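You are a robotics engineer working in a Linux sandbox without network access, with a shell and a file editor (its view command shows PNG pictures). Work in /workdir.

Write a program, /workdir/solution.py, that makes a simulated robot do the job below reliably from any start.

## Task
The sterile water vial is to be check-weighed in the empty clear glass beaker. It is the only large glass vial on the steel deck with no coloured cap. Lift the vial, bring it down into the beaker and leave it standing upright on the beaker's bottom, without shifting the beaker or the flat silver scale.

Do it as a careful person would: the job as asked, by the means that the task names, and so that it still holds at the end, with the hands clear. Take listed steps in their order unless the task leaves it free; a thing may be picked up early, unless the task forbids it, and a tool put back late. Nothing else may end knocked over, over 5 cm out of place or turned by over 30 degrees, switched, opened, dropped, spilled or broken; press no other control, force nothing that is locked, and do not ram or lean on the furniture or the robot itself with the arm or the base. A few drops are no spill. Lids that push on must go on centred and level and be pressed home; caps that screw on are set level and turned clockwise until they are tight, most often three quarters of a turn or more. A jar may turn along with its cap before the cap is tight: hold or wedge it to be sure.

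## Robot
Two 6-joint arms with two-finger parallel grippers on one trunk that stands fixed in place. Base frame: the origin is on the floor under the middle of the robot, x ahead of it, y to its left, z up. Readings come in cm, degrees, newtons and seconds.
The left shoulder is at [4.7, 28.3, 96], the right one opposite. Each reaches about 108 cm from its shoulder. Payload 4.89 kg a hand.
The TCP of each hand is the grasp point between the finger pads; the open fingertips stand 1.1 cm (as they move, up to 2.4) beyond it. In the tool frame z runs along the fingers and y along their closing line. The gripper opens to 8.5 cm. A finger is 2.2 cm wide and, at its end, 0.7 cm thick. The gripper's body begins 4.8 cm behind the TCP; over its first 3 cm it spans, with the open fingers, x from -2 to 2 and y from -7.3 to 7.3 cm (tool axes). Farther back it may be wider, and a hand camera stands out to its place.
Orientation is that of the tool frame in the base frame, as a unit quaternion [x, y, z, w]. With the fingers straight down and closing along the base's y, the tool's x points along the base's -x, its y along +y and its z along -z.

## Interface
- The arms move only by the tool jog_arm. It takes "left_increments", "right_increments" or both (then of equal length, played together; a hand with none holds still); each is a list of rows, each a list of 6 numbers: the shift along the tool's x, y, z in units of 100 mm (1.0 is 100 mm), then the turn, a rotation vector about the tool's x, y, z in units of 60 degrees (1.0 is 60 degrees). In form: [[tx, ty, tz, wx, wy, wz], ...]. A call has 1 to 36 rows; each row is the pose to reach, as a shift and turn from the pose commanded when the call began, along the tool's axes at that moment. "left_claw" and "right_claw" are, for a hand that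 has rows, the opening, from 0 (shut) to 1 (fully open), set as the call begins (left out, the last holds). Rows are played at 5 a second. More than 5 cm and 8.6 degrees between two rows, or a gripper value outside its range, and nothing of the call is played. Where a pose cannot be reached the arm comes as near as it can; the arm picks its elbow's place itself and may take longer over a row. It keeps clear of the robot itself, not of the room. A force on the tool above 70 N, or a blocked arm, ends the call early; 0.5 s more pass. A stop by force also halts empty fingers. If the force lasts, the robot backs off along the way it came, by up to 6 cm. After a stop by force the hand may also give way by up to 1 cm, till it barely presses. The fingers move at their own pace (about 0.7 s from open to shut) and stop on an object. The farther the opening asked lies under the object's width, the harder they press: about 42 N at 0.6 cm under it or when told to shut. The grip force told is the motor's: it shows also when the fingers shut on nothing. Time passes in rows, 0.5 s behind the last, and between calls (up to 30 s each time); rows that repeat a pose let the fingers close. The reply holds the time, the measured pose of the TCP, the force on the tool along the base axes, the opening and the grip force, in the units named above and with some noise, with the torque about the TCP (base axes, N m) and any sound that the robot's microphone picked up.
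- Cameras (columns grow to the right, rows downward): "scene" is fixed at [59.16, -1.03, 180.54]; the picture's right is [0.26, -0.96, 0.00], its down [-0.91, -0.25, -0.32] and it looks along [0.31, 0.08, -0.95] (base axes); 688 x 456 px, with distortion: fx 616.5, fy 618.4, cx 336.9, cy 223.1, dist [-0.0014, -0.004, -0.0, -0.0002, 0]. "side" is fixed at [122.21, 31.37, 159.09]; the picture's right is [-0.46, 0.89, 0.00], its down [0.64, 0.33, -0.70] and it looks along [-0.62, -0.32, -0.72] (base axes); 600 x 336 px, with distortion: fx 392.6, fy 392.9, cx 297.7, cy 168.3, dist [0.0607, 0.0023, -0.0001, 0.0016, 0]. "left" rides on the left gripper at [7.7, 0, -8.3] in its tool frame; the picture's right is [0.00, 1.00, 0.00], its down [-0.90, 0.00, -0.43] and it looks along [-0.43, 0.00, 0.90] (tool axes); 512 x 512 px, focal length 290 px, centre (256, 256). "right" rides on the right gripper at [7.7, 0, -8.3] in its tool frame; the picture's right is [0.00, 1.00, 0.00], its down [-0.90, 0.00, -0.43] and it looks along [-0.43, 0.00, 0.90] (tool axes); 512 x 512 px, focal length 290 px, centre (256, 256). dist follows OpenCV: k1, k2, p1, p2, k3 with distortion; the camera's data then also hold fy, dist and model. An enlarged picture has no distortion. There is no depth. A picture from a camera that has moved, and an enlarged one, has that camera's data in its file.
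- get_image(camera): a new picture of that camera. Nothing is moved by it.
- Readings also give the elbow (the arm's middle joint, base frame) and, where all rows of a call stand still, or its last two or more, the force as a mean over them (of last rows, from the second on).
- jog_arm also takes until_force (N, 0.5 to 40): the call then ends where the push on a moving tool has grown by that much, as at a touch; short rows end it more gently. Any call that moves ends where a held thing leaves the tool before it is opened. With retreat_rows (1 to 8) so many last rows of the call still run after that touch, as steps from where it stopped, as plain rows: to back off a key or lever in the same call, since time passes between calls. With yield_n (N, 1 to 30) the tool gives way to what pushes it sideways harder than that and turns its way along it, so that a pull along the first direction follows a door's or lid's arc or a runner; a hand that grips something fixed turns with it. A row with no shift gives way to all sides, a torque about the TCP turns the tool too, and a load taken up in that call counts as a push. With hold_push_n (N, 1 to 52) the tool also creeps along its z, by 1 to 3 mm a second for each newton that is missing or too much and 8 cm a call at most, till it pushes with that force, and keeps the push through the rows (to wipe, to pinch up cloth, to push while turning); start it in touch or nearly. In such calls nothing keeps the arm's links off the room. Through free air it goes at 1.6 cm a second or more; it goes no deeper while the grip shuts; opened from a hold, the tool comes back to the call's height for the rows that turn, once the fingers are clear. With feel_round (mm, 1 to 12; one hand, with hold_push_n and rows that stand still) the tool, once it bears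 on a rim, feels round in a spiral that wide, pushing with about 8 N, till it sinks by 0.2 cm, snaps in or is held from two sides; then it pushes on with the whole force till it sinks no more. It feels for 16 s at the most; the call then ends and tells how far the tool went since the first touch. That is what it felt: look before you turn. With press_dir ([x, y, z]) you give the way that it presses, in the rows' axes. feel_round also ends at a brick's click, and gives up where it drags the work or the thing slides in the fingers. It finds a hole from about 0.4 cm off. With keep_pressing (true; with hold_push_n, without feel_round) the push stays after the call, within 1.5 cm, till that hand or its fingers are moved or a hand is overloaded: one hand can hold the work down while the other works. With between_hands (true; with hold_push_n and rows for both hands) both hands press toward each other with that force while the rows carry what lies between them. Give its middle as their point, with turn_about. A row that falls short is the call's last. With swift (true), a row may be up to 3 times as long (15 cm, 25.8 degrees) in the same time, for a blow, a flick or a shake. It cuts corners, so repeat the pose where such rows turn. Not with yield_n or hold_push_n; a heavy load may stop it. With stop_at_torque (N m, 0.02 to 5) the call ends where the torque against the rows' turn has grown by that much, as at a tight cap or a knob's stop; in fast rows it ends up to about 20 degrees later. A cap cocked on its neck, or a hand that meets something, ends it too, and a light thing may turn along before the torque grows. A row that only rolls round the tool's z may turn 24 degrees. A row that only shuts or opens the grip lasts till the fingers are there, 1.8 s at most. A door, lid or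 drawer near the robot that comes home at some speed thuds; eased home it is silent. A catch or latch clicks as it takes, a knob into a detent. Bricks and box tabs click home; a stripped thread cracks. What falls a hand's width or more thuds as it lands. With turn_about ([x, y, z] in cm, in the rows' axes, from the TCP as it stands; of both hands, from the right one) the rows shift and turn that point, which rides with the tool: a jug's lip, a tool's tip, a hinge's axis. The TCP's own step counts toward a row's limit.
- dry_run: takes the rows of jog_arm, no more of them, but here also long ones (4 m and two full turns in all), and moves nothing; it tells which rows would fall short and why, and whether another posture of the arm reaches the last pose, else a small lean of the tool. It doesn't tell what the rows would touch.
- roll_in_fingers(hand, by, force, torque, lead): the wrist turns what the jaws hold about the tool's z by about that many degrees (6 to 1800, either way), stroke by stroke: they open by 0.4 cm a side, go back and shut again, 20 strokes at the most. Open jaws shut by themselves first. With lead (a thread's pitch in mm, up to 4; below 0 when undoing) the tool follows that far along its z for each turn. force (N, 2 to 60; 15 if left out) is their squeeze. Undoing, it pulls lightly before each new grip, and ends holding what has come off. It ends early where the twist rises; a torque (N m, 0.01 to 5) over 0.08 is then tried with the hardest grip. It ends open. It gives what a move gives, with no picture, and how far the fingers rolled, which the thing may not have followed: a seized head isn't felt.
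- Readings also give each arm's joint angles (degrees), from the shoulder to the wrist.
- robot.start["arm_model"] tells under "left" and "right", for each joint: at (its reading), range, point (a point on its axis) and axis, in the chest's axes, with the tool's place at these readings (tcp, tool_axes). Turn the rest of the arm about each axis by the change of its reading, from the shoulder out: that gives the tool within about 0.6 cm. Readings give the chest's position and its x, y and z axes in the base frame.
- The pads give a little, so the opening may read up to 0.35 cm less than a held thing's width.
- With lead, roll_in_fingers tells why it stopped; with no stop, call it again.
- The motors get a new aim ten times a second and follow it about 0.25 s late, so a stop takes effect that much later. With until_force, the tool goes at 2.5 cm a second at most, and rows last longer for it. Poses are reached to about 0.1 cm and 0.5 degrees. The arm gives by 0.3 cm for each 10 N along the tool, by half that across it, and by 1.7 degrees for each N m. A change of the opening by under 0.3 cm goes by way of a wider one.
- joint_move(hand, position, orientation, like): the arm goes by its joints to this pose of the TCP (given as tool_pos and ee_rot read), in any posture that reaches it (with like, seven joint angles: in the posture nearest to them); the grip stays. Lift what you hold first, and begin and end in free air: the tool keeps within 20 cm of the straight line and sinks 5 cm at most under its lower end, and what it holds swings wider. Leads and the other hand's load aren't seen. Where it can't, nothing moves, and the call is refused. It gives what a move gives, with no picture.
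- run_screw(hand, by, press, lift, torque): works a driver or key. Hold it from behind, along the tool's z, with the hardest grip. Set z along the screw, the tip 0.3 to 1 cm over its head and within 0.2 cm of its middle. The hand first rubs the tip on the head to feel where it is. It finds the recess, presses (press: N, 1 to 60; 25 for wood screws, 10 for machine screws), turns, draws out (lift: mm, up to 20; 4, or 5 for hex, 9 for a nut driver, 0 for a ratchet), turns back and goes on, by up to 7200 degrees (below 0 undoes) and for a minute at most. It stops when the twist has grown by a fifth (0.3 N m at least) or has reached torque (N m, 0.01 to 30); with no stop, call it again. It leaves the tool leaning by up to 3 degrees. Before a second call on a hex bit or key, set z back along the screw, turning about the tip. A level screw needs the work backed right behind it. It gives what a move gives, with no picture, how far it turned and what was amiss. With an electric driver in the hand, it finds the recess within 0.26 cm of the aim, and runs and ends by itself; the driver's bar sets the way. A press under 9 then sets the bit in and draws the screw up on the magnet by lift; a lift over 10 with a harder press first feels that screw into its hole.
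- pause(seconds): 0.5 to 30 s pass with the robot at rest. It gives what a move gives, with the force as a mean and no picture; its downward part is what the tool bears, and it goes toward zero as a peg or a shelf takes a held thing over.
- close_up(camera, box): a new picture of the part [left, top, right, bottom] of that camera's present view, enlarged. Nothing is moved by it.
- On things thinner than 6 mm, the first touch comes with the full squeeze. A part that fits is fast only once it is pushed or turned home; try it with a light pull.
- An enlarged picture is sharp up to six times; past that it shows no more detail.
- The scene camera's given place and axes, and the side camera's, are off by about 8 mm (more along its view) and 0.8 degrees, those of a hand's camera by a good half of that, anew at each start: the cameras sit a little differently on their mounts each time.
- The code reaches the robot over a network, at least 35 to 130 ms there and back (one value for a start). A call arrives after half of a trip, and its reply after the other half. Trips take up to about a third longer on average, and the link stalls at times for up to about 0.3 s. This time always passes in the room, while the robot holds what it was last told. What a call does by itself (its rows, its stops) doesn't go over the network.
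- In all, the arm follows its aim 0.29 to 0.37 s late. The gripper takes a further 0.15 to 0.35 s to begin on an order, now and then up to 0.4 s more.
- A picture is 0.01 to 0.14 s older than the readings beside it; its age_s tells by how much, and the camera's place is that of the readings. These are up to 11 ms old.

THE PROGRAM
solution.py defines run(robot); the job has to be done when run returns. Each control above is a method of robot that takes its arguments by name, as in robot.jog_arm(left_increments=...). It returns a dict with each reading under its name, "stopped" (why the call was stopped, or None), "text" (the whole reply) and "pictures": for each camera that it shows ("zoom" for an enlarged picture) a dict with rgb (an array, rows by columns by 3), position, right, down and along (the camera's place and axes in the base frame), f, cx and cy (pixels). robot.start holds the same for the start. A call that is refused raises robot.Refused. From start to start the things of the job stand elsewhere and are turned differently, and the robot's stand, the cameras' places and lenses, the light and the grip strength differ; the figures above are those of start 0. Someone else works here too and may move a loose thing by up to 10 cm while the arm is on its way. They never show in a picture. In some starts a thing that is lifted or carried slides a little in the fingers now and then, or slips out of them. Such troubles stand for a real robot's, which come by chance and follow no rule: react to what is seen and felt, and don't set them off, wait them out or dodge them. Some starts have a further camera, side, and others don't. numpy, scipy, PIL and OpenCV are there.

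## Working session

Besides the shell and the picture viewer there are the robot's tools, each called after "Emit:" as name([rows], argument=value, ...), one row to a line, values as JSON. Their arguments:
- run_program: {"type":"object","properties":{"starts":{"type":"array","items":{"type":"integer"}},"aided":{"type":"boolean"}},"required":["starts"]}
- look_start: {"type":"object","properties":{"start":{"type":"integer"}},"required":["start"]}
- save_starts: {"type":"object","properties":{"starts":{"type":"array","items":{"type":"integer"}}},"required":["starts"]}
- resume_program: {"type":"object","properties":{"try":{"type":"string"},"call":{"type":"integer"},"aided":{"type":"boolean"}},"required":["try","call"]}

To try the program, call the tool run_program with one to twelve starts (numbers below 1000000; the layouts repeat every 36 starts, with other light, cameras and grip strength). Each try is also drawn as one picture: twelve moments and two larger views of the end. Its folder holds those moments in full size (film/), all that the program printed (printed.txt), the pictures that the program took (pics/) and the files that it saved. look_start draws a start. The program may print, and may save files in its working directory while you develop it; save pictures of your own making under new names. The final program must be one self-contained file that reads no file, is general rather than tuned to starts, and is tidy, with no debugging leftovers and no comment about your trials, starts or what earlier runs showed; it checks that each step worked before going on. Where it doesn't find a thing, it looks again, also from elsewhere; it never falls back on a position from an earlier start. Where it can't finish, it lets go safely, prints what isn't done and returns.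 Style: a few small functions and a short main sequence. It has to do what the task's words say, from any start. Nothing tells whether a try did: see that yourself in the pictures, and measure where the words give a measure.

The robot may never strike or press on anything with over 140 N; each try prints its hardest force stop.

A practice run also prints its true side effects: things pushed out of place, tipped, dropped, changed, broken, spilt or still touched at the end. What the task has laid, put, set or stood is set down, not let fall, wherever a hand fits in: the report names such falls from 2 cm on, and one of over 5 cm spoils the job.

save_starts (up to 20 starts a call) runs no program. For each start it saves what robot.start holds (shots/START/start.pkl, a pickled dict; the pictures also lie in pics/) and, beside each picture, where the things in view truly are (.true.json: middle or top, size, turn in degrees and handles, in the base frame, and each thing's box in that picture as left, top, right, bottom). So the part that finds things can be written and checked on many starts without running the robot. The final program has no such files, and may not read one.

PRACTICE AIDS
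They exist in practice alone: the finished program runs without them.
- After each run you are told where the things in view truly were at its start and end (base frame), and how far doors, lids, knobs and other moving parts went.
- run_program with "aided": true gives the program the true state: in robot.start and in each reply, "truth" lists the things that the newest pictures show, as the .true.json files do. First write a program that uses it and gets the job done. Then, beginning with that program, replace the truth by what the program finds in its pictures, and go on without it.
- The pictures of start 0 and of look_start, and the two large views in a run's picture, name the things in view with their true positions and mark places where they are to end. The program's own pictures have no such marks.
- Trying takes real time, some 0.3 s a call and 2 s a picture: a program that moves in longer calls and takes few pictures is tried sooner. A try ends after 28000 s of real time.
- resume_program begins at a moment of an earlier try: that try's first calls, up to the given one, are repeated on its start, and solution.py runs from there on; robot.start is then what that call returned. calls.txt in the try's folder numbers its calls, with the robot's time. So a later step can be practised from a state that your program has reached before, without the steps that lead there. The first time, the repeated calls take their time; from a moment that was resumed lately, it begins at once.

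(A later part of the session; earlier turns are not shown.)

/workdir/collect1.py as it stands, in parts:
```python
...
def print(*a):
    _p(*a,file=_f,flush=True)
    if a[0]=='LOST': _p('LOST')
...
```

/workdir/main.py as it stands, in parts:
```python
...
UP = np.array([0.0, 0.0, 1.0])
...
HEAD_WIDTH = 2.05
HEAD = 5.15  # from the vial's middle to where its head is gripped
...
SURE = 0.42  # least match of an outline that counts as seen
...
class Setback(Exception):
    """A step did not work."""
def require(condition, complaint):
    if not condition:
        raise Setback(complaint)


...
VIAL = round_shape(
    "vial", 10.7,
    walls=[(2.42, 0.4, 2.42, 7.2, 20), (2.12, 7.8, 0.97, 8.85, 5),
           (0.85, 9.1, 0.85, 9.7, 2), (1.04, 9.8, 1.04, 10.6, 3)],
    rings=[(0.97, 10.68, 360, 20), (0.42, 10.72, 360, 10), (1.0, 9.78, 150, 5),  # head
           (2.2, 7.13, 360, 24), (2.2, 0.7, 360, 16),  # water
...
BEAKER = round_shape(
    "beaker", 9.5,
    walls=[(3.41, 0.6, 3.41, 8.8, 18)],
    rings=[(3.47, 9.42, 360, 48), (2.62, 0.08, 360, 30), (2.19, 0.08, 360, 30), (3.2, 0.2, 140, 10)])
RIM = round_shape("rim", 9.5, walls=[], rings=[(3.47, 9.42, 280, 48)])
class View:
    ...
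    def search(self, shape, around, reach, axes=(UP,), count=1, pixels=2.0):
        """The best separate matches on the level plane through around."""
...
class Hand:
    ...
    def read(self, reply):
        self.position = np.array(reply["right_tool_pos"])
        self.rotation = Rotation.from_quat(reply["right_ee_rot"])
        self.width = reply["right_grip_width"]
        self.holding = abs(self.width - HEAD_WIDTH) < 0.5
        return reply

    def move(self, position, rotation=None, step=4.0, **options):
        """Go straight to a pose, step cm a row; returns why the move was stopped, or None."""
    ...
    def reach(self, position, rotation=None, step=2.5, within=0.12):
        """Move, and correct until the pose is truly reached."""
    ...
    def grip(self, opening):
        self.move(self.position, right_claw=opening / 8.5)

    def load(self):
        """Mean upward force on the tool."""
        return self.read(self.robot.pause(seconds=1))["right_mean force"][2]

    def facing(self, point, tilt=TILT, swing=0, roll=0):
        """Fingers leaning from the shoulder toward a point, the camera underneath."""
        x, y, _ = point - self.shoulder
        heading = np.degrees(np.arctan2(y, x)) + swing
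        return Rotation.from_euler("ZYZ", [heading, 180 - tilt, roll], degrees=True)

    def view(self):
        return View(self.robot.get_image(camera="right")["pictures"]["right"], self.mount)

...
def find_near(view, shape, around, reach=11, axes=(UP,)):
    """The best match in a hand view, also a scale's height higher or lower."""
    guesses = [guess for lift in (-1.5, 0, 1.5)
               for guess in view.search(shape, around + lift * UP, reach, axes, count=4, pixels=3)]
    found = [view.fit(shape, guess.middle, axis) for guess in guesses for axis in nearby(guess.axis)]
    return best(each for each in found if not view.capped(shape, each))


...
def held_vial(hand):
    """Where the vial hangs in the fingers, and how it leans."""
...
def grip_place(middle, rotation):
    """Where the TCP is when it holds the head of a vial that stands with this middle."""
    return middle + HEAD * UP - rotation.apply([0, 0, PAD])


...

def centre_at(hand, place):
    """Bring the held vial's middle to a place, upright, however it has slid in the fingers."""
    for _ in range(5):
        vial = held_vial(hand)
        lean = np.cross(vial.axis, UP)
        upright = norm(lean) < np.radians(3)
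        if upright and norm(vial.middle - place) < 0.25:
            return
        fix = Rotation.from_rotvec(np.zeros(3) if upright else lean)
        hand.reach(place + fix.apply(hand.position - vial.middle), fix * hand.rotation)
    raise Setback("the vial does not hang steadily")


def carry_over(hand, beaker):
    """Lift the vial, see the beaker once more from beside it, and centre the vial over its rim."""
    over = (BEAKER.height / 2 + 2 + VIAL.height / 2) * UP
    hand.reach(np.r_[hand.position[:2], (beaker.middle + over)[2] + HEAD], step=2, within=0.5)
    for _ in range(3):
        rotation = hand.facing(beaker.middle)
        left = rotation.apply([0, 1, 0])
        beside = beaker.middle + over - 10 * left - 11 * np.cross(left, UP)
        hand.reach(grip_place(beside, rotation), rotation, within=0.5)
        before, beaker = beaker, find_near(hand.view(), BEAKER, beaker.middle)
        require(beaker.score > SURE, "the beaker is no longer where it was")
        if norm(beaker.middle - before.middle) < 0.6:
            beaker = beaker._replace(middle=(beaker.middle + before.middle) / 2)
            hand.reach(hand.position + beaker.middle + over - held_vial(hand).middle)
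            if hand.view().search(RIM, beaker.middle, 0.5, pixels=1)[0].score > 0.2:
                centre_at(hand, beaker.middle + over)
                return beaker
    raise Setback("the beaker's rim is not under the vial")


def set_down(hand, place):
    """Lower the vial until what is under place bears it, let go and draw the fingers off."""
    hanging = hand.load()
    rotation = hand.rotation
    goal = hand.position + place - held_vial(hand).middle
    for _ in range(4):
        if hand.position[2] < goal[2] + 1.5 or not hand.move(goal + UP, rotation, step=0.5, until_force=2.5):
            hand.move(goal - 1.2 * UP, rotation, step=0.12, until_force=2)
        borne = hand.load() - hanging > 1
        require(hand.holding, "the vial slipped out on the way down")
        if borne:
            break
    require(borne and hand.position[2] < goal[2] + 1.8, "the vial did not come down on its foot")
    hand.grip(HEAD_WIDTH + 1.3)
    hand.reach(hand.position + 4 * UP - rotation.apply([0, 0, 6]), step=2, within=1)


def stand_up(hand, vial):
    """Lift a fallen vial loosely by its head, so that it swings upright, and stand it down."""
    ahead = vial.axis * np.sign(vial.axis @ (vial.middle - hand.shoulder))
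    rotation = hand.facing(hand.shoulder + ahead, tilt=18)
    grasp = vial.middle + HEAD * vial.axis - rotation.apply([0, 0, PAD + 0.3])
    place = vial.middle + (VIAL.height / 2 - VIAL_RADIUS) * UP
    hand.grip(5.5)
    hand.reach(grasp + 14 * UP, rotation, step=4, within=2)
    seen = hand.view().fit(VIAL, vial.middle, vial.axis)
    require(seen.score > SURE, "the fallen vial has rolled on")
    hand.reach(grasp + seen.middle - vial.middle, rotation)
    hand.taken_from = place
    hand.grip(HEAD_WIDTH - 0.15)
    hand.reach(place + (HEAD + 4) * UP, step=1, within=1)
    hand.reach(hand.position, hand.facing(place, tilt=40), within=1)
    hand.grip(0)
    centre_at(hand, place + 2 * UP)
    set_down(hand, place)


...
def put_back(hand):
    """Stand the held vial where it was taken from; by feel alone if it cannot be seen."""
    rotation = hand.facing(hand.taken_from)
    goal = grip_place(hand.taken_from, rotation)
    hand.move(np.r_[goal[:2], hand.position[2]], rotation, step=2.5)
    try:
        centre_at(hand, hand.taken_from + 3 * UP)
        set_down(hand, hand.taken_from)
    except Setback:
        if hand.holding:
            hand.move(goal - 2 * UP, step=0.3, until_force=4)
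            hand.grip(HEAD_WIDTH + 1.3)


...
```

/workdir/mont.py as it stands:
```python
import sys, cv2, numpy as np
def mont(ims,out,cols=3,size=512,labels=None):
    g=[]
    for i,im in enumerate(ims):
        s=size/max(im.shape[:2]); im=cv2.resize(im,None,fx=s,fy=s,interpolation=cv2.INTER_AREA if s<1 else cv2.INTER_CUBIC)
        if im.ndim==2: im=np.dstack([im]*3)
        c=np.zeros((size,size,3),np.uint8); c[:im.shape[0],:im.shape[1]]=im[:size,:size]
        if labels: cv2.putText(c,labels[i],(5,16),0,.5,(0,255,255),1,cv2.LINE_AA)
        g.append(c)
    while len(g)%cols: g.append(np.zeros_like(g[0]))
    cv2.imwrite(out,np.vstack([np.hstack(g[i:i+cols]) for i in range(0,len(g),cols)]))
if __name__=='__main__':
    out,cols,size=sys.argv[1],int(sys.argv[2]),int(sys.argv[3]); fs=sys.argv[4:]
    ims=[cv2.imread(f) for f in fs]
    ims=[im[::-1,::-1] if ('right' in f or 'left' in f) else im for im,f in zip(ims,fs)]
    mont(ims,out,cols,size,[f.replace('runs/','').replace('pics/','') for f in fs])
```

Emit:
run_program(starts=[18,17,8,9,10,11,16,13], aided=true)

```text
start 18: the program ran to its end; ended at 64 s after 43 calls; force stops 0; side effects: none; picture: runs/008_start18/film.png
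truly, at the start (base frame, cm): sterile water vial middle [74.5, -1.2, 83.3], turned 56.0 degrees; lab beaker middle [85.8, 15.2, 84.5], turned -90.0 degrees
truly, at the end (base frame, cm): sterile water vial middle [85.9, 14.9, 85.5], turned 63.0 degrees; lab beaker middle [85.8, 15.2, 84.5], turned -90.0 degrees
truly, parts that move: bench scale tare button slides from 0 (shut) to 2 (open) mm: -0 at the start, -0 to -0 on the way, -0 at the end; left mixer button slides from 0 (shut) to 4 (open) mm: -0 at the start, -0 to -0 on the way, -0 at the end; right mixer button slides from 0 (shut) to 4 (open) mm: -0 at the start, -0 to -0 on the way, -0 at the end; cell power switch turns from -22 (shut) to 22 (open) degrees: 22 at the start, 22 to 22 on the way, 22 at the end; plunger of the small tray syringe slides from 0 (shut) to 59 (open) mm: -0 at the start, -0 to -0 on the way, -0 at the end; carousel index button slides from 0 (shut) to 4 (open) mm: -0 at the start, -0 to -0 on the way, -0 at the end; ultraviolet start button slides from 0 (shut) to 4 (open) mm: -0 at the start, -0 to -0 on the way, -0 at the end; label print button slides from 0 (shut) to 4 (open) mm: -0 at the start, -0 to -0 on the way, -0 at the end
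The vial stands upright in the beaker.

start 17: the program ran to its end; ended at 65 s after 44 calls; force stops 0; side effects: none; picture: runs/008_start17/film.png
truly, at the start (base frame, cm): sterile water vial middle [84.8, -39.1, 83.3], turned 75.0 degrees; lab beaker middle [85.8, 10.2, 84.5], turned -90.0 degrees; bench scale tare button middle [75.4, 4.5, 79.9], slid to -0.0 (shut 0.0, open 0.2); bench scale middle [84.0, 10.0, 78.9], turned -90.0 degrees
truly, at the end (base frame, cm): sterile water vial middle [85.8, 10.1, 85.5], turned 106.0 degrees; lab beaker middle [85.8, 10.2, 84.5], turned -90.0 degrees; bench scale tare button middle [75.4, 4.5, 79.9], slid to -0.0 (shut 0.0, open 0.2); bench scale middle [84.0, 10.0, 78.9], turned -90.0 degrees
truly, parts that move: bench scale tare button slides from 0 (shut) to 2 (open) mm: -0 at the start, -0 to -0 on the way, -0 at the end; left mixer button slides from 0 (shut) to 4 (open) mm: -0 at the start, -0 to -0 on the way, -0 at the end; right mixer button slides from 0 (shut) to 4 (open) mm: -0 at the start, -0 to -0 on the way, -0 at the end; cell power switch turns from -22 (shut) to 22 (open) degrees: 22 at the start, 22 to 22 on the way, 22 at the end; carousel index button slides from 0 (shut) to 4 (open) mm: -0 at the start, -0 to -0 on the way, -0 at the end; plunger of the small tray syringe slides from 0 (shut) to 59 (open) mm: -0 at the start, -0 to -0 on the way, -0 at the end; label print button slides from 0 (shut) to 4 (open) mm: -0 at the start, -0 to -0 on the way, -0 at the end; ultraviolet start button slides from 0 (shut) to 4 (open) mm: -0 at the start, -0 to -0 on the way, -0 at the end
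The vial stands upright in the beaker.

start 8: the program ran to its end; ended at 62 s after 42 calls; force stops 0; side effects: none; picture: runs/008_start8/film.png
truly, at the start (base frame, cm): sterile water vial middle [87.9, -11.4, 83.3], turned -175.0 degrees; lab beaker middle [85.8, 10.2, 84.5], turned -90.0 degrees; sharps bin middle [85.8, 44.9, 99.0], turned -90.0 degrees; sharps bin shutter middle [88.4, 44.9, 119.8], slid to -0.0 (shut -11.4, open 0.0); bench scale tare button middle [75.4, 4.5, 79.9], slid to -0.0 (shut 0.0, open 0.2); bench scale middle [84.0, 10.0, 78.9], turned -90.0 degrees
truly, at the end (base frame, cm): sterile water vial middle [85.7, 9.7, 85.5], turned -163.0 degrees; lab beaker middle [85.8, 10.2, 84.5], turned -90.0 degrees; sharps bin middle [85.8, 44.9, 99.0], turned -90.0 degrees; sharps bin shutter middle [88.4, 44.9, 119.8], slid to -0.0 (shut -11.4, open 0.0); bench scale tare button middle [75.4, 4.5, 79.9], slid to -0.0 (shut 0.0, open 0.2); bench scale middle [84.0, 10.0, 78.9], turned -90.0 degrees
truly, parts that move: sharps bin shutter slides from -114 (shut) to 0 (open) mm: -0 at the start, -0 to -0 on the way, -0 at the end; bench scale tare button slides from 0 (shut) to 2 (open) mm: -0 at the start, -0 to -0 on the way, -0 at the end; left mixer button slides from 0 (shut) to 4 (open) mm: -0 at the start, -0 to -0 on the way, -0 at the end; right mixer button slides from 0 (shut) to 4 (open) mm: -0 at the start, -0 to -0 on the way, -0 at the end; cell power switch turns from -22 (shut) to 22 (open) degrees: 22 at the start, 22 to 22 on the way, 22 at the end; carousel index button slides from 0 (shut) to 4 (open) mm: -0 at the start, -0 to -0 on the way, -0 at the end; ultraviolet start button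 slides from 0 (shut) to 4 (open) mm: -0 at the start, -0 to -0 on the way, -0 at the end; label print button slides from 0 (shut) to 4 (open) mm: -0 at the start, -0 to -0 on the way, -0 at the end
The vial stands upright in the beaker.

start 9: the program ran to its end; ended at 66 s after 43 calls; force stops 0; side effects: none; picture: runs/008_start9/film.png
truly, at the start (base frame, cm): sterile water vial middle [84.0, -23.5, 83.3], turned -163.0 degrees; lab beaker middle [95.8, 15.2, 84.5], turned -90.0 degrees
truly, at the end (base frame, cm): sterile water vial middle [95.8, 15.0, 85.5], turned -143.0 degrees; lab beaker middle [95.8, 15.2, 84.5], turned -90.0 degrees
truly, parts that move: bench scale tare button slides from 0 (shut) to 2 (open) mm: -0 at the start, -0 to -0 on the way, -0 at the end; left mixer button slides from 0 (shut) to 4 (open) mm: -0 at the start, -0 to -0 on the way, -0 at the end; right mixer button slides from 0 (shut) to 4 (open) mm: -0 at the start, -0 to -0 on the way, -0 at the end; cell power switch turns from -22 (shut) to 22 (open) degrees: 22 at the start, 22 to 22 on the way, 22 at the end; carousel index button slides from 0 (shut) to 4 (open) mm: -0 at the start, -0 to -0 on the way, -0 at the end; ultraviolet start button slides from 0 (shut) to 4 (open) mm: -0 at the start, -0 to -0 on the way, -0 at the end; label print button slides from 0 (shut) to 4 (open) mm: -0 at the start, -0 to -0 on the way, -0 at the end; right cell drawer slides from 0 (shut) to 360 (open) mm: 0 at the start, 0 to 0 on the way, 0 at the end
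The vial stands upright in the beaker.

start 10: the program ran to its end; ended at 63 s after 43 calls; force stops 0; side effects: none; picture: runs/008_start10/film.png
truly, at the start (base frame, cm): sterile water vial middle [92.7, -18.3, 83.3], turned 155.0 degrees; lab beaker middle [95.8, 15.2, 84.5], turned -90.0 degrees
truly, at the end (base frame, cm): sterile water vial middle [95.9, 15.2, 85.5], turned 171.0 degrees; lab beaker middle [95.8, 15.1, 84.5], turned -90.0 degrees
truly, parts that move: bench scale tare button slides from 0 (shut) to 2 (open) mm: -0 at the start, -0 to -0 on the way, -0 at the end; left mixer button slides from 0 (shut) to 4 (open) mm: -0 at the start, -0 to -0 on the way, -0 at the end; right mixer button slides from 0 (shut) to 4 (open) mm: -0 at the start, -0 to -0 on the way, -0 at the end; cell power switch turns from -22 (shut) to 22 (open) degrees: 22 at the start, 22 to 22 on the way, 22 at the end; carousel index button slides from 0 (shut) to 4 (open) mm: -0 at the start, -0 to -0 on the way, -0 at the end; ultraviolet start button slides from 0 (shut) to 4 (open) mm: -0 at the start, -0 to -0 on the way, -0 at the end; label print button slides from 0 (shut) to 4 (open) mm: -0 at the start, -0 to -0 on the way, -0 at the end; mix time dial turns from -60 (shut) to 60 (open) degrees: -60 at the start, -60 to -60 on the way, -60 at the end
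The vial stands upright in the beaker.

start 11: the program ran to its end; ended at 66 s after 40 calls; force stops 0; side effects: none; picture: runs/008_start11/film.png
truly, at the start (base frame, cm): sterile water vial middle [101.1, -8.4, 83.3], turned -54.0 degrees; lab beaker middle [95.8, 10.2, 84.5], turned -90.0 degrees
truly, at the end (base frame, cm): sterile water vial middle [95.8, 10.1, 85.5], turned -43.0 degrees; lab beaker middle [95.8, 10.2, 84.5], turned -90.0 degrees
truly, parts that move: bench scale tare button slides from 0 (shut) to 2 (open) mm: -0 at the start, -0 to -0 on the way, -0 at the end; left mixer button slides from 0 (shut) to 4 (open) mm: -0 at the start, -0 to -0 on the way, -0 at the end; right mixer button slides from 0 (shut) to 4 (open) mm: -0 at the start, -0 to -0 on the way, -0 at the end; cell power switch turns from -22 (shut) to 22 (open) degrees: 22 at the start, 22 to 22 on the way, 22 at the end; sharps bin shutter slides from -114 (shut) to 0 (open) mm: -0 at the start, -0 to -0 on the way, -0 at the end; carousel index button slides from 0 (shut) to 4 (open) mm: -0 at the start, -0 to -0 on the way, -0 at the end; ultraviolet start button slides from 0 (shut) to 4 (open) mm: -0 at the start, -0 to -0 on the way, -0 at the end; plunger of the small tray syringe slides from 0 (shut) to 59 (open) mm: -0 at the start, -0 to -0 on the way, -0 at the end
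The vial stands upright in the beaker.

start 16: the program ran to its end; ended at 67 s after 45 calls; force stops 0; side effects: none; picture: runs/008_start16/film.png
truly, at the start (base frame, cm): sterile water vial middle [99.2, -34.8, 83.3], turned -174.0 degrees; lab beaker middle [90.8, 10.2, 84.5], turned -90.0 degrees
truly, at the end (base frame, cm): sterile water vial middle [89.9, 9.5, 85.6], turned -140.0 degrees; lab beaker middle [90.6, 10.0, 84.5], turned -90.0 degrees
truly, parts that move: bench scale tare button slides from 0 (shut) to 2 (open) mm: -0 at the start, -0 to -0 on the way, -0 at the end; left mixer button slides from 0 (shut) to 4 (open) mm: -0 at the start, -0 to -0 on the way, -0 at the end; right mixer button slides from 0 (shut) to 4 (open) mm: -0 at the start, -0 to -0 on the way, -0 at the end; cell power switch turns from -22 (shut) to 22 (open) degrees: 22 at the start, 22 to 22 on the way, 22 at the end; carousel index button slides from 0 (shut) to 4 (open) mm: -0 at the start, -0 to -0 on the way, -0 at the end; label print button slides from 0 (shut) to 4 (open) mm: -0 at the start, -0 to -0 on the way, -0 at the end; ultraviolet start button slides from 0 (shut) to 4 (open) mm: -0 at the start, -0 to -0 on the way, -0 at the end; mix time dial turns from -60 (shut) to 60 (open) degrees: -60 at the start, -60 to -60 on the way, -60 at the end
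The vial stands upright in the beaker.

start 13: the program ran to its end; ended at 63 s after 40 calls; force stops 0; side effects: none; picture: runs/008_start13/film.png
truly, at the start (base frame, cm): sterile water vial middle [79.8, -41.8, 83.3], turned -133.0 degrees; lab beaker middle [90.8, 5.2, 84.5], turned -90.0 degrees
truly, at the end (base frame, cm): sterile water vial middle [90.9, 5.1, 85.5], turned -104.0 degrees; lab beaker middle [90.8, 5.1, 84.5], turned -90.0 degrees
truly, parts that move: bench scale tare button slides from 0 (shut) to 2 (open) mm: -0 at the start, -0 to -0 on the way, -0 at the end; left mixer button slides from 0 (shut) to 4 (open) mm: -0 at the start, -0 to -0 on the way, -0 at the end; right mixer button slides from 0 (shut) to 4 (open) mm: -0 at the start, -0 to -0 on the way, -0 at the end; cell power switch turns from -22 (shut) to 22 (open) degrees: 22 at the start, 22 to 22 on the way, 22 at the end; sharps bin shutter slides from -114 (shut) to 0 (open) mm: -0 at the start, -0 to -0 on the way, -0 at the end; carousel index button slides from 0 (shut) to 4 (open) mm: -0 at the start, -0 to -0 on the way, -0 at the end; label print button slides from 0 (shut) to 4 (open) mm: -0 at the start, -0 to -0 on the way, -0 at the end; ultraviolet start button slides from 0 (shut) to 4 (open) mm: -0 at the start, -0 to -0 on the way, -0 at the end
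The vial stands upright in the beaker.
```

```bash
cd /workdir && sed -n '/^pick_up/,$p' runs/008_start16/trace.txt | cut -c1-190; ls runs/008_start16/pics; for s in 18 17 8 9 10 11 13; do echo == $s; sed -n '/^pick_up/,$p' runs/008_start$s/trace.txt | grep -E 'held|load|rim|check|set_down' | cut -c1-120; done
```

```text
pick_up F(0.61 [ 99.14 -34.87  83.48] )  -> None 
move [ 98.35 -35.01 101.89] R[  5. 122.   0.]  -> None [ 98.34 -35.02 101.83] 2.08 
move [ 85.84  -4.91 102.42] R[ 31. 122.   0.]  -> None [ 85.96  -4.94 102.57] 2.07 
PIC 14 right ([86.3, -4.7, 97.1], 3) ([90.8, 10.2, 84.5], 0)
find_near beaker [90.73  9.81 84.64]  -> F(0.86 [90.77  9.78 84.65] ) 
PIC 15 right ([86.3, -4.7, 97.1], 3) ([90.8, 10.2, 84.5], 0)
held_vial  -> F(0.61 [86.29 -4.83 97.11] [0.03 0.02 1.  ]) 0.8s
move [ 90.43   9.68 102.21] R[ 31. 122.  -0.]  -> None [ 90.54   9.66 102.15] 2.07 
move [ 90.43   9.68 102.21] R[ 31. 122.  -0.]  -> None [ 90.35   9.72 102.21] 2.07 
PIC 16 right ([90.3, 9.7, 97.1], 7) ([90.8, 10.2, 84.5], 0)
   carry_over search rim [90.75  9.79 84.65] -> [F(0.35 [91.03  9.94 84.65] )]
PIC 17 right ([90.3, 9.7, 97.1], 7) ([90.8, 10.2, 84.5], 0)
held_vial  -> F(0.69 [90.29  9.48 97.07] [0.12 0.07 0.99]) 0.8s
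move [ 90.21   9.66 101.86] R[ 31. 114.  -0.]  -> None [ 90.19   9.59 101.91] 2.07 
PIC 18 right ([90.7, 9.9, 96.8], 1) ([90.8, 10.2, 84.5], 0)
held_vial  -> F(0.69 [90.73  9.72 96.76] [0. 0. 1.]) 0.8s
carry_over F(0.84 [90.73  9.81 84.64] )  -> F(0.86 [90.75  9.79 84.65] ) 2.8s
load  -> -1.61 
PIC 19 right ([90.7, 9.9, 96.8], 1) ([90.8, 10.2, 84.5], 0)
held_vial  -> F(0.69 [90.73  9.74 96.77] [0. 0. 1.]) 0.8s
move [90.22  9.65 91.79] R[ 31. 114.  -0.] {'step': 0.5, 'until_force': 2.5} -> None [90.26  9.74 91.76] 1.99 
move [90.22  9.65 89.59] R[ 31. 114.  -0.] {'step': 0.12, 'until_force': 2} -> stopped in row 15 (right hand): the force on the tool changed by as much as was asked; the commanded pose now l
load  -> 0.42 
move [90.22  9.68 90.44] {'right_claw': 0.39411764705882346} -> None [90.22  9.68 90.43] 3.31 
move [85.54  6.85 96.89] R[ 31. 114.   0.]  -> None [85.53  6.73 96.97] 3.31 
set_down [90.75  9.79 85.65]  -> None 0.8s
PIC 20 right ([89.9, 9.5, 85.6], 0) ([90.6, 10.0, 84.5], 0)
   check_result fit vial [90.75  9.79 85.65] -> F(0.51 [89.76  9.26 85.66] )
move [ 85.53   6.73 104.  ] {'step': 2} -> None [ 85.47   6.66 104.04] 3.31 
move [ 62.86 -48.4  114.77] R[ -0. 180.   0.]  -> None [ 63.19 -48.16 114.65] 3.31 
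000_left.json
000_left.png
000_right.json
000_right.png
000_scene.json
000_scene.png
000_side.json
000_side.png
001_scene.json
001_scene.png
002_zoom.json
002_zoom.png
004_right.json
004_right.png
007_right.json
007_right.png
009_right.json
009_right.png
012_right.json
012_right.png
014_scene.json
014_scene.png
015_zoom.json
015_zoom.png
016_zoom.json
016_zoom.png
017_zoom.json
017_zoom.png
018_zoom.json
018_zoom.png
020_right.json
020_right.png
024_right.json
024_right.png
026_right.json
026_right.png
033_right.json
033_right.png
034_right.json
034_right.png
037_right.json
037_right.png
038_right.json
038_right.png
041_right.json
041_right.png
043_right.json
043_right.png
051_right.json
051_right.png
== 18
held_vial  -> F(0.60 [82.02  0.32 97.2 ] [0.06 0.04 1.  ]) 1.0s
   carry_over search rim [85.8  14.99 84.66] -> [F(0.33 [85.94 15.2  84.66] )]
held_vial  -> F(0.69 [85.76 14.84 96.72] [0.06 0.04 1.  ]) 0.9s
held_vial  -> F(0.68 [85.82 15.06 96.72] [-0.03 -0.02  1.  ]) 1.0s
load  -> -1.53 
held_vial  -> F(0.68 [85.83 15.07 96.74] [-0.03 -0.02  1.  ]) 0.9s
load  -> 0.17 
set_down [85.8  14.99 85.66]  -> None 0.9s
   check_result fit vial [85.8  14.99 85.66] -> F(0.55 [85.73 14.86 85.65] )
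== 17
held_vial  -> F(0.62 [81.78 -4.82 96.79] [-0.03 -0.02  1.  ]) 0.9s
   carry_over search rim [85.65  9.72 84.71] -> [F(0.56 [85.98  9.91 84.71] )]
held_vial  -> F(0.72 [85.7   9.69 96.81] [-0.03 -0.02  1.  ]) 0.8s
load  -> -1.45 
held_vial  -> F(0.72 [85.7   9.69 96.81] [-0.03 -0.02  1.  ]) 1.1s
load  -> 0.48 
set_down [85.65  9.72 85.71]  -> None 1.1s
   check_result fit vial [85.65  9.72 85.71] -> F(0.56 [85.59  9.82 85.79] )
== 8
held_vial  -> F(0.64 [81.33 -5.07 97.27] [0. 0. 1.]) 0.9s
   carry_over search rim [85.15  9.34 85.12] -> [F(0.57 [85.51  9.77 85.12] )]
held_vial  -> F(0.71 [85.21  9.34 97.14] [0. 0. 1.]) 0.8s
load  -> -1.64 
held_vial  -> F(0.71 [85.21  9.33 97.14] [0. 0. 1.]) 0.8s
load  -> 0.02 
set_down [85.15  9.34 86.12]  -> None 0.8s
   check_result fit vial [85.15  9.34 86.12] -> F(0.55 [84.83  9.09 86.27] )
== 9
held_vial  -> F(0.68 [91.34  0.43 96.97] [0. 0. 1.]) 0.9s
   carry_over search rim [95.62 14.77 84.67] -> [F(0.41 [95.87 14.87 84.67] )]
held_vial  -> F(0.73 [95.61 14.71 96.83] [0. 0. 1.]) 0.9s
load  -> -1.64 
held_vial  -> F(0.73 [95.62 14.72 96.84] [0. 0. 1.]) 1.0s
load  -> 0.22 
set_down [95.62 14.77 85.67]  -> None 1.0s
   check_result fit vial [95.62 14.77 85.67] -> F(0.61 [95.52 14.67 85.89] )
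== 10
held_vial  -> F(0.65 [91.5   0.59 96.78] [-0.03 -0.02  1.  ]) 1.0s
   carry_over search rim [95.63 14.82 84.8 ] -> [F(0.60 [95.69 14.88 84.8 ] )]
held_vial  -> F(0.74 [95.62 14.92 96.96] [-0.03 -0.02  1.  ]) 0.9s
load  -> -1.54 
held_vial  -> F(0.74 [95.62 14.91 96.97] [-0.03 -0.02  1.  ]) 1.0s
load  -> 0.27 
set_down [95.63 14.82 85.8 ]  -> None 1.0s
   check_result fit vial [95.63 14.82 85.8 ] -> F(0.59 [95.64 14.96 85.66] )
== 11
held_vial  -> F(0.74 [91.27 -4.2  96.87] [0. 0. 1.]) 0.8s
   carry_over search rim [95.7   9.77 84.81] -> [F(0.39 [95.89  9.95 84.81] )]
held_vial  -> F(0.76 [95.63  9.63 96.96] [0. 0. 1.]) 0.8s
load  -> -1.72 
held_vial  -> F(0.76 [95.64  9.63 96.96] [0. 0. 1.]) 0.8s
load  -> 0.16 
set_down [95.7   9.77 85.81]  -> None 0.8s
   check_result fit vial [95.7   9.77 85.81] -> F(0.56 [95.47  9.77 85.84] )
== 13
held_vial  -> F(0.66 [85.8  -9.46 96.7 ] [0. 0. 1.]) 0.9s
   carry_over search rim [90.67  4.83 84.72] -> [F(0.46 [90.77  5.   84.72] )]
held_vial  -> F(0.70 [90.69  4.88 96.73] [-0.03 -0.02  1.  ]) 0.8s
load  -> -1.85 
held_vial  -> F(0.70 [90.67  4.89 96.73] [-0.03 -0.02  1.  ]) 0.8s
load  -> -0.28 
set_down [90.67  4.83 85.72]  -> None 0.8s
   check_result fit vial [90.67  4.83 85.72] -> F(0.53 [90.64  4.92 85.66] )
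```

```bash
cd /workdir && d=runs/008_start16/pics && python3 mont.py v/s16.png 3 512 $d/026_right.png $d/034_right.png $d/038_right.png $d/041_right.png $d/043_right.png $d/051_right.png; cat runs/008_start16/calls.txt | tail -22 | cut -c1-200; grep -h -E 'PIC' runs/00[458]_start{16,18,52}/trace.txt 2>/dev/null | grep -v '83.3\]' | cut -c1-60
```

```text
24 29.7 s jog_arm
25 31.4 s jog_arm
26 33.6 s jog_arm
27 37.3 s jog_arm
28 37.4 s get_image
29 37.7 s get_image
30 40.9 s jog_arm
31 41.9 s jog_arm
32 42.0 s get_image
33 42.1 s get_image
34 44.0 s jog_arm
35 44.0 s get_image
36 46.4 s pause
37 46.4 s get_image
38 52.3 s jog_arm
39 55.8 s jog_arm
40 57.4 s pause
41 58.8 s jog_arm
42 60.7 s jog_arm
43 60.8 s get_image
44 62.5 s jog_arm
45 66.6 s jog_arm
PIC 14 right ([86.3, -4.7, 97.1], 3) ([90.8, 10.2, 84.5], 0)
PIC 15 right ([86.3, -4.7, 97.1], 3) ([90.8, 10.2, 84.5], 0)
PIC 16 right ([90.3, 9.7, 97.1], 7) ([90.8, 10.2, 84.5], 0)
PIC 17 right ([90.3, 9.7, 97.1], 7) ([90.8, 10.2, 84.5], 0)
PIC 18 right ([90.7, 9.9, 96.8], 1) ([90.8, 10.2, 84.5], 0)
PIC 19 right ([90.7, 9.9, 96.8], 1) ([90.8, 10.2, 84.5], 0)
PIC 20 right ([89.9, 9.5, 85.6], 0) ([90.6, 10.0, 84.5], 0)
PIC 19 right ([81.8, -0.3, 97.2], 7) ([85.8, 15.2, 84.5], 0)
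PIC 20 right ([81.8, -0.3, 97.2], 7) ([85.8, 15.2, 84.5], 0)
PIC 21 right ([85.8, 15.0, 96.7], 7) ([85.8, 15.2, 84.5], 0)
PIC 22 right ([85.7, 14.9, 96.8], 1) ([85.8, 15.2, 84.5], 0)
PIC 23 right ([85.7, 14.9, 96.8], 1) ([85.8, 15.2, 84.5], 0)
PIC 24 right ([81.4, -0.6, 97.4], 11) ([85.8, 15.2, 84.5], 0
PIC 25 right ([81.4, -0.5, 97.4], 11) ([85.8, 15.2, 84.5], 0
PIC 26 right ([85.7, 14.8, 96.8], 11) ([85.8, 15.2, 84.5], 0
PIC 27 right ([85.8, 14.9, 96.7], 1) ([85.8, 15.2, 84.5], 0)
PIC 28 right ([85.8, 14.9, 96.7], 1) ([85.8, 15.2, 84.5], 0)
PIC 29 right ([81.5, -0.4, 97.7], 11) ([85.8, 15.2, 84.5], 0
PIC 30 right ([81.5, -0.4, 97.7], 11) ([85.8, 15.2, 84.5], 0
PIC 31 right ([85.9, 15.0, 96.8], 11) ([85.8, 15.2, 84.5], 0
PIC 32 right ([85.9, 15.0, 96.7], 1) ([85.8, 15.2, 84.5], 0)
PIC 33 right ([85.9, 15.0, 96.7], 1) ([85.8, 15.2, 84.5], 0)
PIC 42 right ([82.8, 0.7, 96.5], 1) ([85.8, 15.2, 84.5], 0)
PIC 43 right ([82.9, 0.7, 96.5], 1) ([85.8, 15.2, 84.5], 0)
PIC 44 right ([85.9, 14.9, 96.7], 1) ([85.8, 15.2, 84.5], 0)
PIC 45 right ([85.9, 14.9, 96.8], 1) ([85.8, 15.2, 84.5], 0)
PIC 46 right ([85.9, 14.9, 96.8], 1) ([85.8, 15.2, 84.5], 0)
PIC 47 right ([85.7, 15.1, 85.5], 0) ([85.8, 15.2, 84.5], 0)
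PIC 11 right ([82.1, 0.2, 97.1], 3) ([85.8, 15.2, 84.5], 0)
PIC 12 right ([82.1, 0.3, 97.1], 3) ([85.8, 15.2, 84.5], 0)
PIC 13 right ([85.9, 14.8, 96.7], 4) ([85.8, 15.2, 84.5], 0)
PIC 14 right ([85.9, 14.8, 96.7], 4) ([85.8, 15.2, 84.5], 0)
PIC 15 right ([86.0, 15.1, 96.7], 1) ([85.8, 15.2, 84.5], 0)
PIC 16 right ([86.0, 15.1, 96.7], 1) ([85.8, 15.2, 84.5], 0)
PIC 17 right ([85.9, 14.9, 85.5], 0) ([85.8, 15.2, 84.5], 0)
PIC 14 right ([86.4, -4.6, 96.7], 0) ([90.8, 10.2, 84.5], 0)
PIC 15 right ([86.4, -4.6, 96.7], 0) ([90.8, 10.2, 84.5], 0)
PIC 16 right ([90.8, 9.8, 96.6], 0) ([90.8, 10.2, 84.5], 0)
PIC 17 right ([90.8, 9.8, 96.6], 0) ([90.8, 10.2, 84.5], 0)
PIC 18 right ([90.8, 9.8, 96.6], 0) ([90.8, 10.2, 84.5], 0)
PIC 19 right ([90.7, 9.9, 85.5], 0) ([90.8, 10.2, 84.5], 0)
```

View /workdir/v/s16.png

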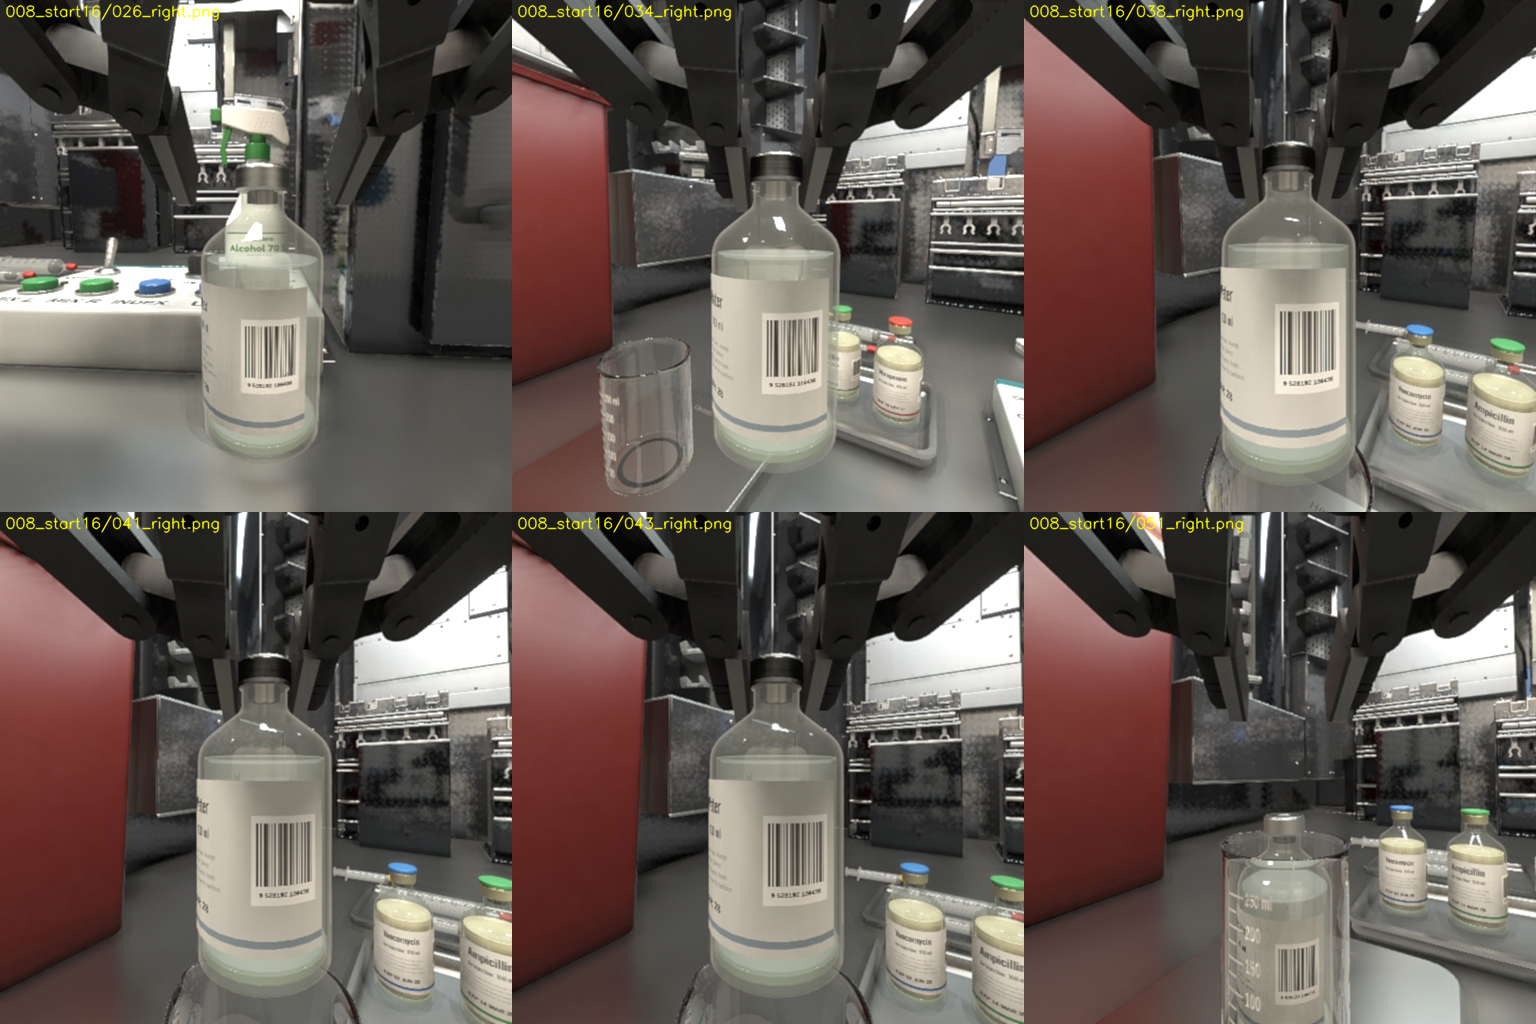

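```bash
cd /workdir && cp main.py main_v1.py && python3 - <<'E'
s=open('main.py').read()
a=s.index('def centre_at('); b=s.index('def stand_up(')
s=s[:a]+'''def carry_over(hand, beaker):
    """Lift the vial, see the beaker once more from beside it, and bring the vial over its rim."""
    over = (BEAKER.height / 2 + 2 + VIAL.height / 2) * UP
    hand.reach(np.r_[hand.position[:2], (beaker.middle + over)[2] + HEAD], step=2, within=0.5)
    for _ in range(3):
        rotation = hand.facing(beaker.middle)
        left = rotation.apply([0, 1, 0])
        beside = beaker.middle + over - 10 * left - 11 * np.cross(left, UP)
        hand.reach(grip_place(beside, rotation), rotation, within=0.5)
        before, beaker = beaker, find_near(hand.view(), BEAKER, beaker.middle)
        require(beaker.score > SURE, "the beaker is no longer where it was")
        if norm(beaker.middle - before.middle) < 0.6:
            beaker = beaker._replace(middle=(beaker.middle + before.middle) / 2)
            hand.reach(hand.position + beaker.middle + over - held_vial(hand).middle)
            if hand.view().search(RIM, beaker.middle, 0.5, pixels=1)[0].score > 0.2:
                return beaker
    raise Setback("the beaker's rim is not under the vial")


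def centre_over(hand, place):
    """Hold the vial upright over a place, however it has slid in the fingers; returns how high."""
    for _ in range(5):
        vial = held_vial(hand)
        goal = np.r_[place[:2], vial.middle[2]]
        lean = np.cross(vial.axis, UP)
        upright = norm(lean) < np.radians(3)
        if upright and norm(vial.middle - goal) < 0.25:
            return goal[2] - place[2]
        fix = Rotation.from_rotvec(np.zeros(3) if upright else lean)
        hand.reach(goal + fix.apply(hand.position - vial.middle), fix * hand.rotation)
    raise Setback("the vial does not hang steadily")


def set_down(hand, place):
    """Lower the vial in stages until its weight is borne, let go and draw the fingers off."""
    hanging = hand.load()
    for _ in range(9):
        height = centre_over(hand, place)
        landing = height < 1.5
        if landing:
            stopped = hand.move(hand.position - (height + 1.2) * UP, step=0.12, until_force=2)
        else:
            stopped = hand.move(hand.position - min(height - 1, 3.5) * UP, step=0.5, until_force=2.5)
        borne = (landing or stopped) and hand.load() - hanging > 1
        if borne:
            break
    require(hand.holding, "the vial slipped out on the way down")
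    require(borne and held_vial(hand).middle[2] < place[2] + 1.8, "the vial did not come down on its foot")
    hand.grip(HEAD_WIDTH + 1.3)
    hand.reach(hand.position + 4 * UP - hand.rotation.apply([0, 0, 6]), step=2, within=1)


'''+s[b:]
s=s.replace("    centre_at(hand, place + 2 * UP)\n","").replace("        centre_at(hand, hand.taken_from + 3 * UP)\n","")
open('main.py','w').write(s)
E
grep -n centre_at main.py; cat main.py trace_tail.py > solution.py
cat > summ.py <<'E'
import sys,re
for d in sys.argv[1:]:
    L=open(d+'/trace.txt').read().split('\n'); print('==',d); pic=''
    for l in L:
        if l.startswith('PIC'): pic=l
        if l.startswith('held_vial') or 'check_result' in l:
            print('  ',re.sub(r'\s+',' ',l.split('->')[1].split(')')[0]),'|',pic.split('right')[1][:28])
        if 'NOTE' in l: print(l[:150])
E
```

```text
(no output)
```

Emit:
run_program(starts=[16,18,19,54,55,88], aided=true)

```text
start 16: the program ran to its end; ended at 70 s after 49 calls; force stops 0; side effects: none; picture: runs/009_start16/film.png
truly, at the start (base frame, cm): sterile water vial middle [99.2, -34.8, 83.3], turned -174.0 degrees; lab beaker middle [90.8, 10.2, 84.5], turned -90.0 degrees
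truly, at the end (base frame, cm): sterile water vial middle [91.1, 9.9, 85.5], turned -141.0 degrees; lab beaker middle [90.8, 10.1, 84.5], turned -90.0 degrees
truly, parts that move: bench scale tare button slides from 0 (shut) to 2 (open) mm: -0 at the start, -0 to -0 on the way, -0 at the end; left mixer button slides from 0 (shut) to 4 (open) mm: -0 at the start, -0 to -0 on the way, -0 at the end; right mixer button slides from 0 (shut) to 4 (open) mm: -0 at the start, -0 to -0 on the way, -0 at the end; cell power switch turns from -22 (shut) to 22 (open) degrees: 22 at the start, 22 to 22 on the way, 22 at the end; carousel index button slides from 0 (shut) to 4 (open) mm: -0 at the start, -0 to -0 on the way, -0 at the end; label print button slides from 0 (shut) to 4 (open) mm: -0 at the start, -0 to -0 on the way, -0 at the end; ultraviolet start button slides from 0 (shut) to 4 (open) mm: -0 at the start, -0 to -0 on the way, -0 at the end; mix time dial turns from -60 (shut) to 60 (open) degrees: -60 at the start, -60 to -60 on the way, -60 at the end
The vial stands upright in the beaker.

start 18: the program ran to its end; ended at 633 s after 360 calls; force stops 0; side effects: vial shelf broken; picture: runs/009_start18/film.png
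truly, at the start (base frame, cm): sterile water vial middle [74.5, -1.2, 83.3], turned 56.0 degrees; lab beaker middle [85.8, 15.2, 84.5], turned -90.0 degrees
truly, at the end (base frame, cm): sterile water vial middle [730.2, 5.7, -5999.2], turned -90.0 degrees; lab beaker middle [85.8, 15.2, 84.5], turned -90.0 degrees
truly, parts that move: bench scale tare button slides from 0 (shut) to 2 (open) mm: -0 at the start, -0 to -0 on the way, -0 at the end; left mixer button slides from 0 (shut) to 4 (open) mm: -0 at the start, -0 to -0 on the way, -0 at the end; right mixer button slides from 0 (shut) to 4 (open) mm: -0 at the start, -0 to -0 on the way, -0 at the end; cell power switch turns from -22 (shut) to 22 (open) degrees: 22 at the start, 22 to 22 on the way, 22 at the end; plunger of the small tray syringe slides from 0 (shut) to 59 (open) mm: -0 at the start, -0 to -0 on the way, -0 at the end; carousel index button slides from 0 (shut) to 4 (open) mm: -0 at the start, -0 to -0 on the way, -0 at the end; ultraviolet start button slides from 0 (shut) to 4 (open) mm: -0 at the start, -0 to -0 on the way, -0 at the end; label print button slides from 0 (shut) to 4 (open) mm: -0 at the start, -0 to -0 on the way, -0 at the end
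Setback: stopped in row 8 (right hand): the held thing left the tool; the commanded pose is now the measured one
Setback: the vial was not found
Setback: the vial was not found
Setback: the vial was not found
Setback: the vial was not found
Setback: the vial was not found
Not done: the vial does not stand in the beaker.

start 19: the program ran to its end; ended at 70 s after 45 calls; force stops 0; side effects: none; picture: runs/009_start19/film.png
truly, at the start (base frame, cm): sterile water vial middle [89.1, -22.8, 83.3], turned -156.0 degrees; lab beaker middle [90.8, 10.2, 84.5], turned -90.0 degrees
truly, at the end (base frame, cm): sterile water vial middle [91.1, 9.9, 85.5], turned -139.0 degrees; lab beaker middle [90.8, 10.1, 84.5], turned -90.0 degrees
truly, parts that move: bench scale tare button slides from 0 (shut) to 2 (open) mm: -0 at the start, -0 to -0 on the way, -0 at the end; left mixer button slides from 0 (shut) to 4 (open) mm: -0 at the start, -0 to -0 on the way, -0 at the end; right mixer button slides from 0 (shut) to 4 (open) mm: -0 at the start, -0 to -0 on the way, -0 at the end; cell power switch turns from -22 (shut) to 22 (open) degrees: 22 at the start, 22 to 22 on the way, 22 at the end; carousel index button slides from 0 (shut) to 4 (open) mm: -0 at the start, -0 to -0 on the way, -0 at the end; ultraviolet start button slides from 0 (shut) to 4 (open) mm: -0 at the start, -0 to -0 on the way, -0 at the end; label print button slides from 0 (shut) to 4 (open) mm: -0 at the start, -0 to -0 on the way, -0 at the end; mix time dial turns from -60 (shut) to 60 (open) degrees: -60 at the start, -60 to -60 on the way, -60 at the end
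The vial stands upright in the beaker.

start 54: the program ran to its end; ended at 65 s after 44 calls; force stops 0; side effects: none; picture: runs/009_start54/film.png
truly, at the start (base frame, cm): sterile water vial middle [74.5, -1.2, 83.3], turned 56.0 degrees; lab beaker middle [85.8, 15.2, 84.5], turned -90.0 degrees
truly, at the end (base frame, cm): sterile water vial middle [86.2, 15.0, 85.5], turned 61.0 degrees; lab beaker middle [85.8, 15.2, 84.5], turned -90.0 degrees
truly, parts that move: bench scale tare button slides from 0 (shut) to 2 (open) mm: -0 at the start, -0 to -0 on the way, -0 at the end; left mixer button slides from 0 (shut) to 4 (open) mm: -0 at the start, -0 to -0 on the way, -0 at the end; right mixer button slides from 0 (shut) to 4 (open) mm: -0 at the start, -0 to -0 on the way, -0 at the end; cell power switch turns from -22 (shut) to 22 (open) degrees: 22 at the start, 22 to 22 on the way, 22 at the end; carousel index button slides from 0 (shut) to 4 (open) mm: -0 at the start, -0 to -0 on the way, -0 at the end; ultraviolet start button slides from 0 (shut) to 4 (open) mm: -0 at the start, -0 to -0 on the way, -0 at the end; plunger of the small tray syringe slides from 0 (shut) to 59 (open) mm: -0 at the start, -0 to -0 on the way, -0 at the end
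The vial stands upright in the beaker.

start 55: the program ran to its end; ended at 74 s after 48 calls; force stops 0; side effects: none; picture: runs/009_start55/film.png
truly, at the start (base frame, cm): sterile water vial middle [89.1, -22.8, 83.3], turned -156.0 degrees; lab beaker middle [90.8, 10.2, 84.5], turned -90.0 degrees
truly, at the end (base frame, cm): sterile water vial middle [91.2, 10.1, 85.5], turned -138.0 degrees; lab beaker middle [90.8, 10.2, 84.5], turned -90.0 degrees
truly, parts that move: bench scale tare button slides from 0 (shut) to 2 (open) mm: -0 at the start, -0 to -0 on the way, -0 at the end; left mixer button slides from 0 (shut) to 4 (open) mm: -0 at the start, -0 to -0 on the way, -0 at the end; right mixer button slides from 0 (shut) to 4 (open) mm: -0 at the start, -0 to -0 on the way, -0 at the end; cell power switch turns from -22 (shut) to 22 (open) degrees: 22 at the start, 22 to 22 on the way, 22 at the end; plunger of the small tray syringe slides from 0 (shut) to 59 (open) mm: -0 at the start, -0 to -0 on the way, -0 at the end; sharps bin shutter slides from -114 (shut) to 0 (open) mm: -0 at the start, -0 to -0 on the way, -0 at the end; carousel index button slides from 0 (shut) to 4 (open) mm: -0 at the start, -0 to -0 on the way, -0 at the end; ultraviolet start button slides from 0 (shut) to 4 (open) mm: -0 at the start, -0 to -0 on the way, -0 at the end
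The vial stands upright in the beaker.

start 88: the program ran to its end; ended at 100 s after 69 calls; force stops 0; side effects: none; picture: runs/009_start88/film.png
truly, at the start (base frame, cm): sterile water vial middle [99.2, -34.8, 83.3], turned -174.0 degrees; lab beaker middle [90.8, 10.2, 84.5], turned -90.0 degrees
truly, at the end (base frame, cm): sterile water vial middle [91.2, 10.2, 85.5], turned -144.0 degrees; lab beaker middle [90.8, 10.2, 84.5], turned -90.0 degrees
truly, parts that move: bench scale tare button slides from 0 (shut) to 2 (open) mm: -0 at the start, -0 to -0 on the way, -0 at the end; left mixer button slides from 0 (shut) to 4 (open) mm: -0 at the start, -0 to -0 on the way, -0 at the end; right mixer button slides from 0 (shut) to 4 (open) mm: -0 at the start, -0 to -0 on the way, -0 at the end; cell power switch turns from -22 (shut) to 22 (open) degrees: 22 at the start, 22 to 22 on the way, 22 at the end; carousel index button slides from 0 (shut) to 4 (open) mm: -0 at the start, -0 to -0 on the way, -0 at the end; label print button slides from 0 (shut) to 4 (open) mm: -0 at the start, -0 to -0 on the way, -0 at the end; ultraviolet start button slides from 0 (shut) to 4 (open) mm: -0 at the start, -0 to -0 on the way, -0 at the end; mix time dial turns from -60 (shut) to 60 (open) degrees: -60 at the start, -60 to -60 on the way, -60 at the end
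Setback: stopped in row 8 (right hand): the held thing left the tool; the commanded pose is now the measured one
The vial stands upright in the beaker.
```

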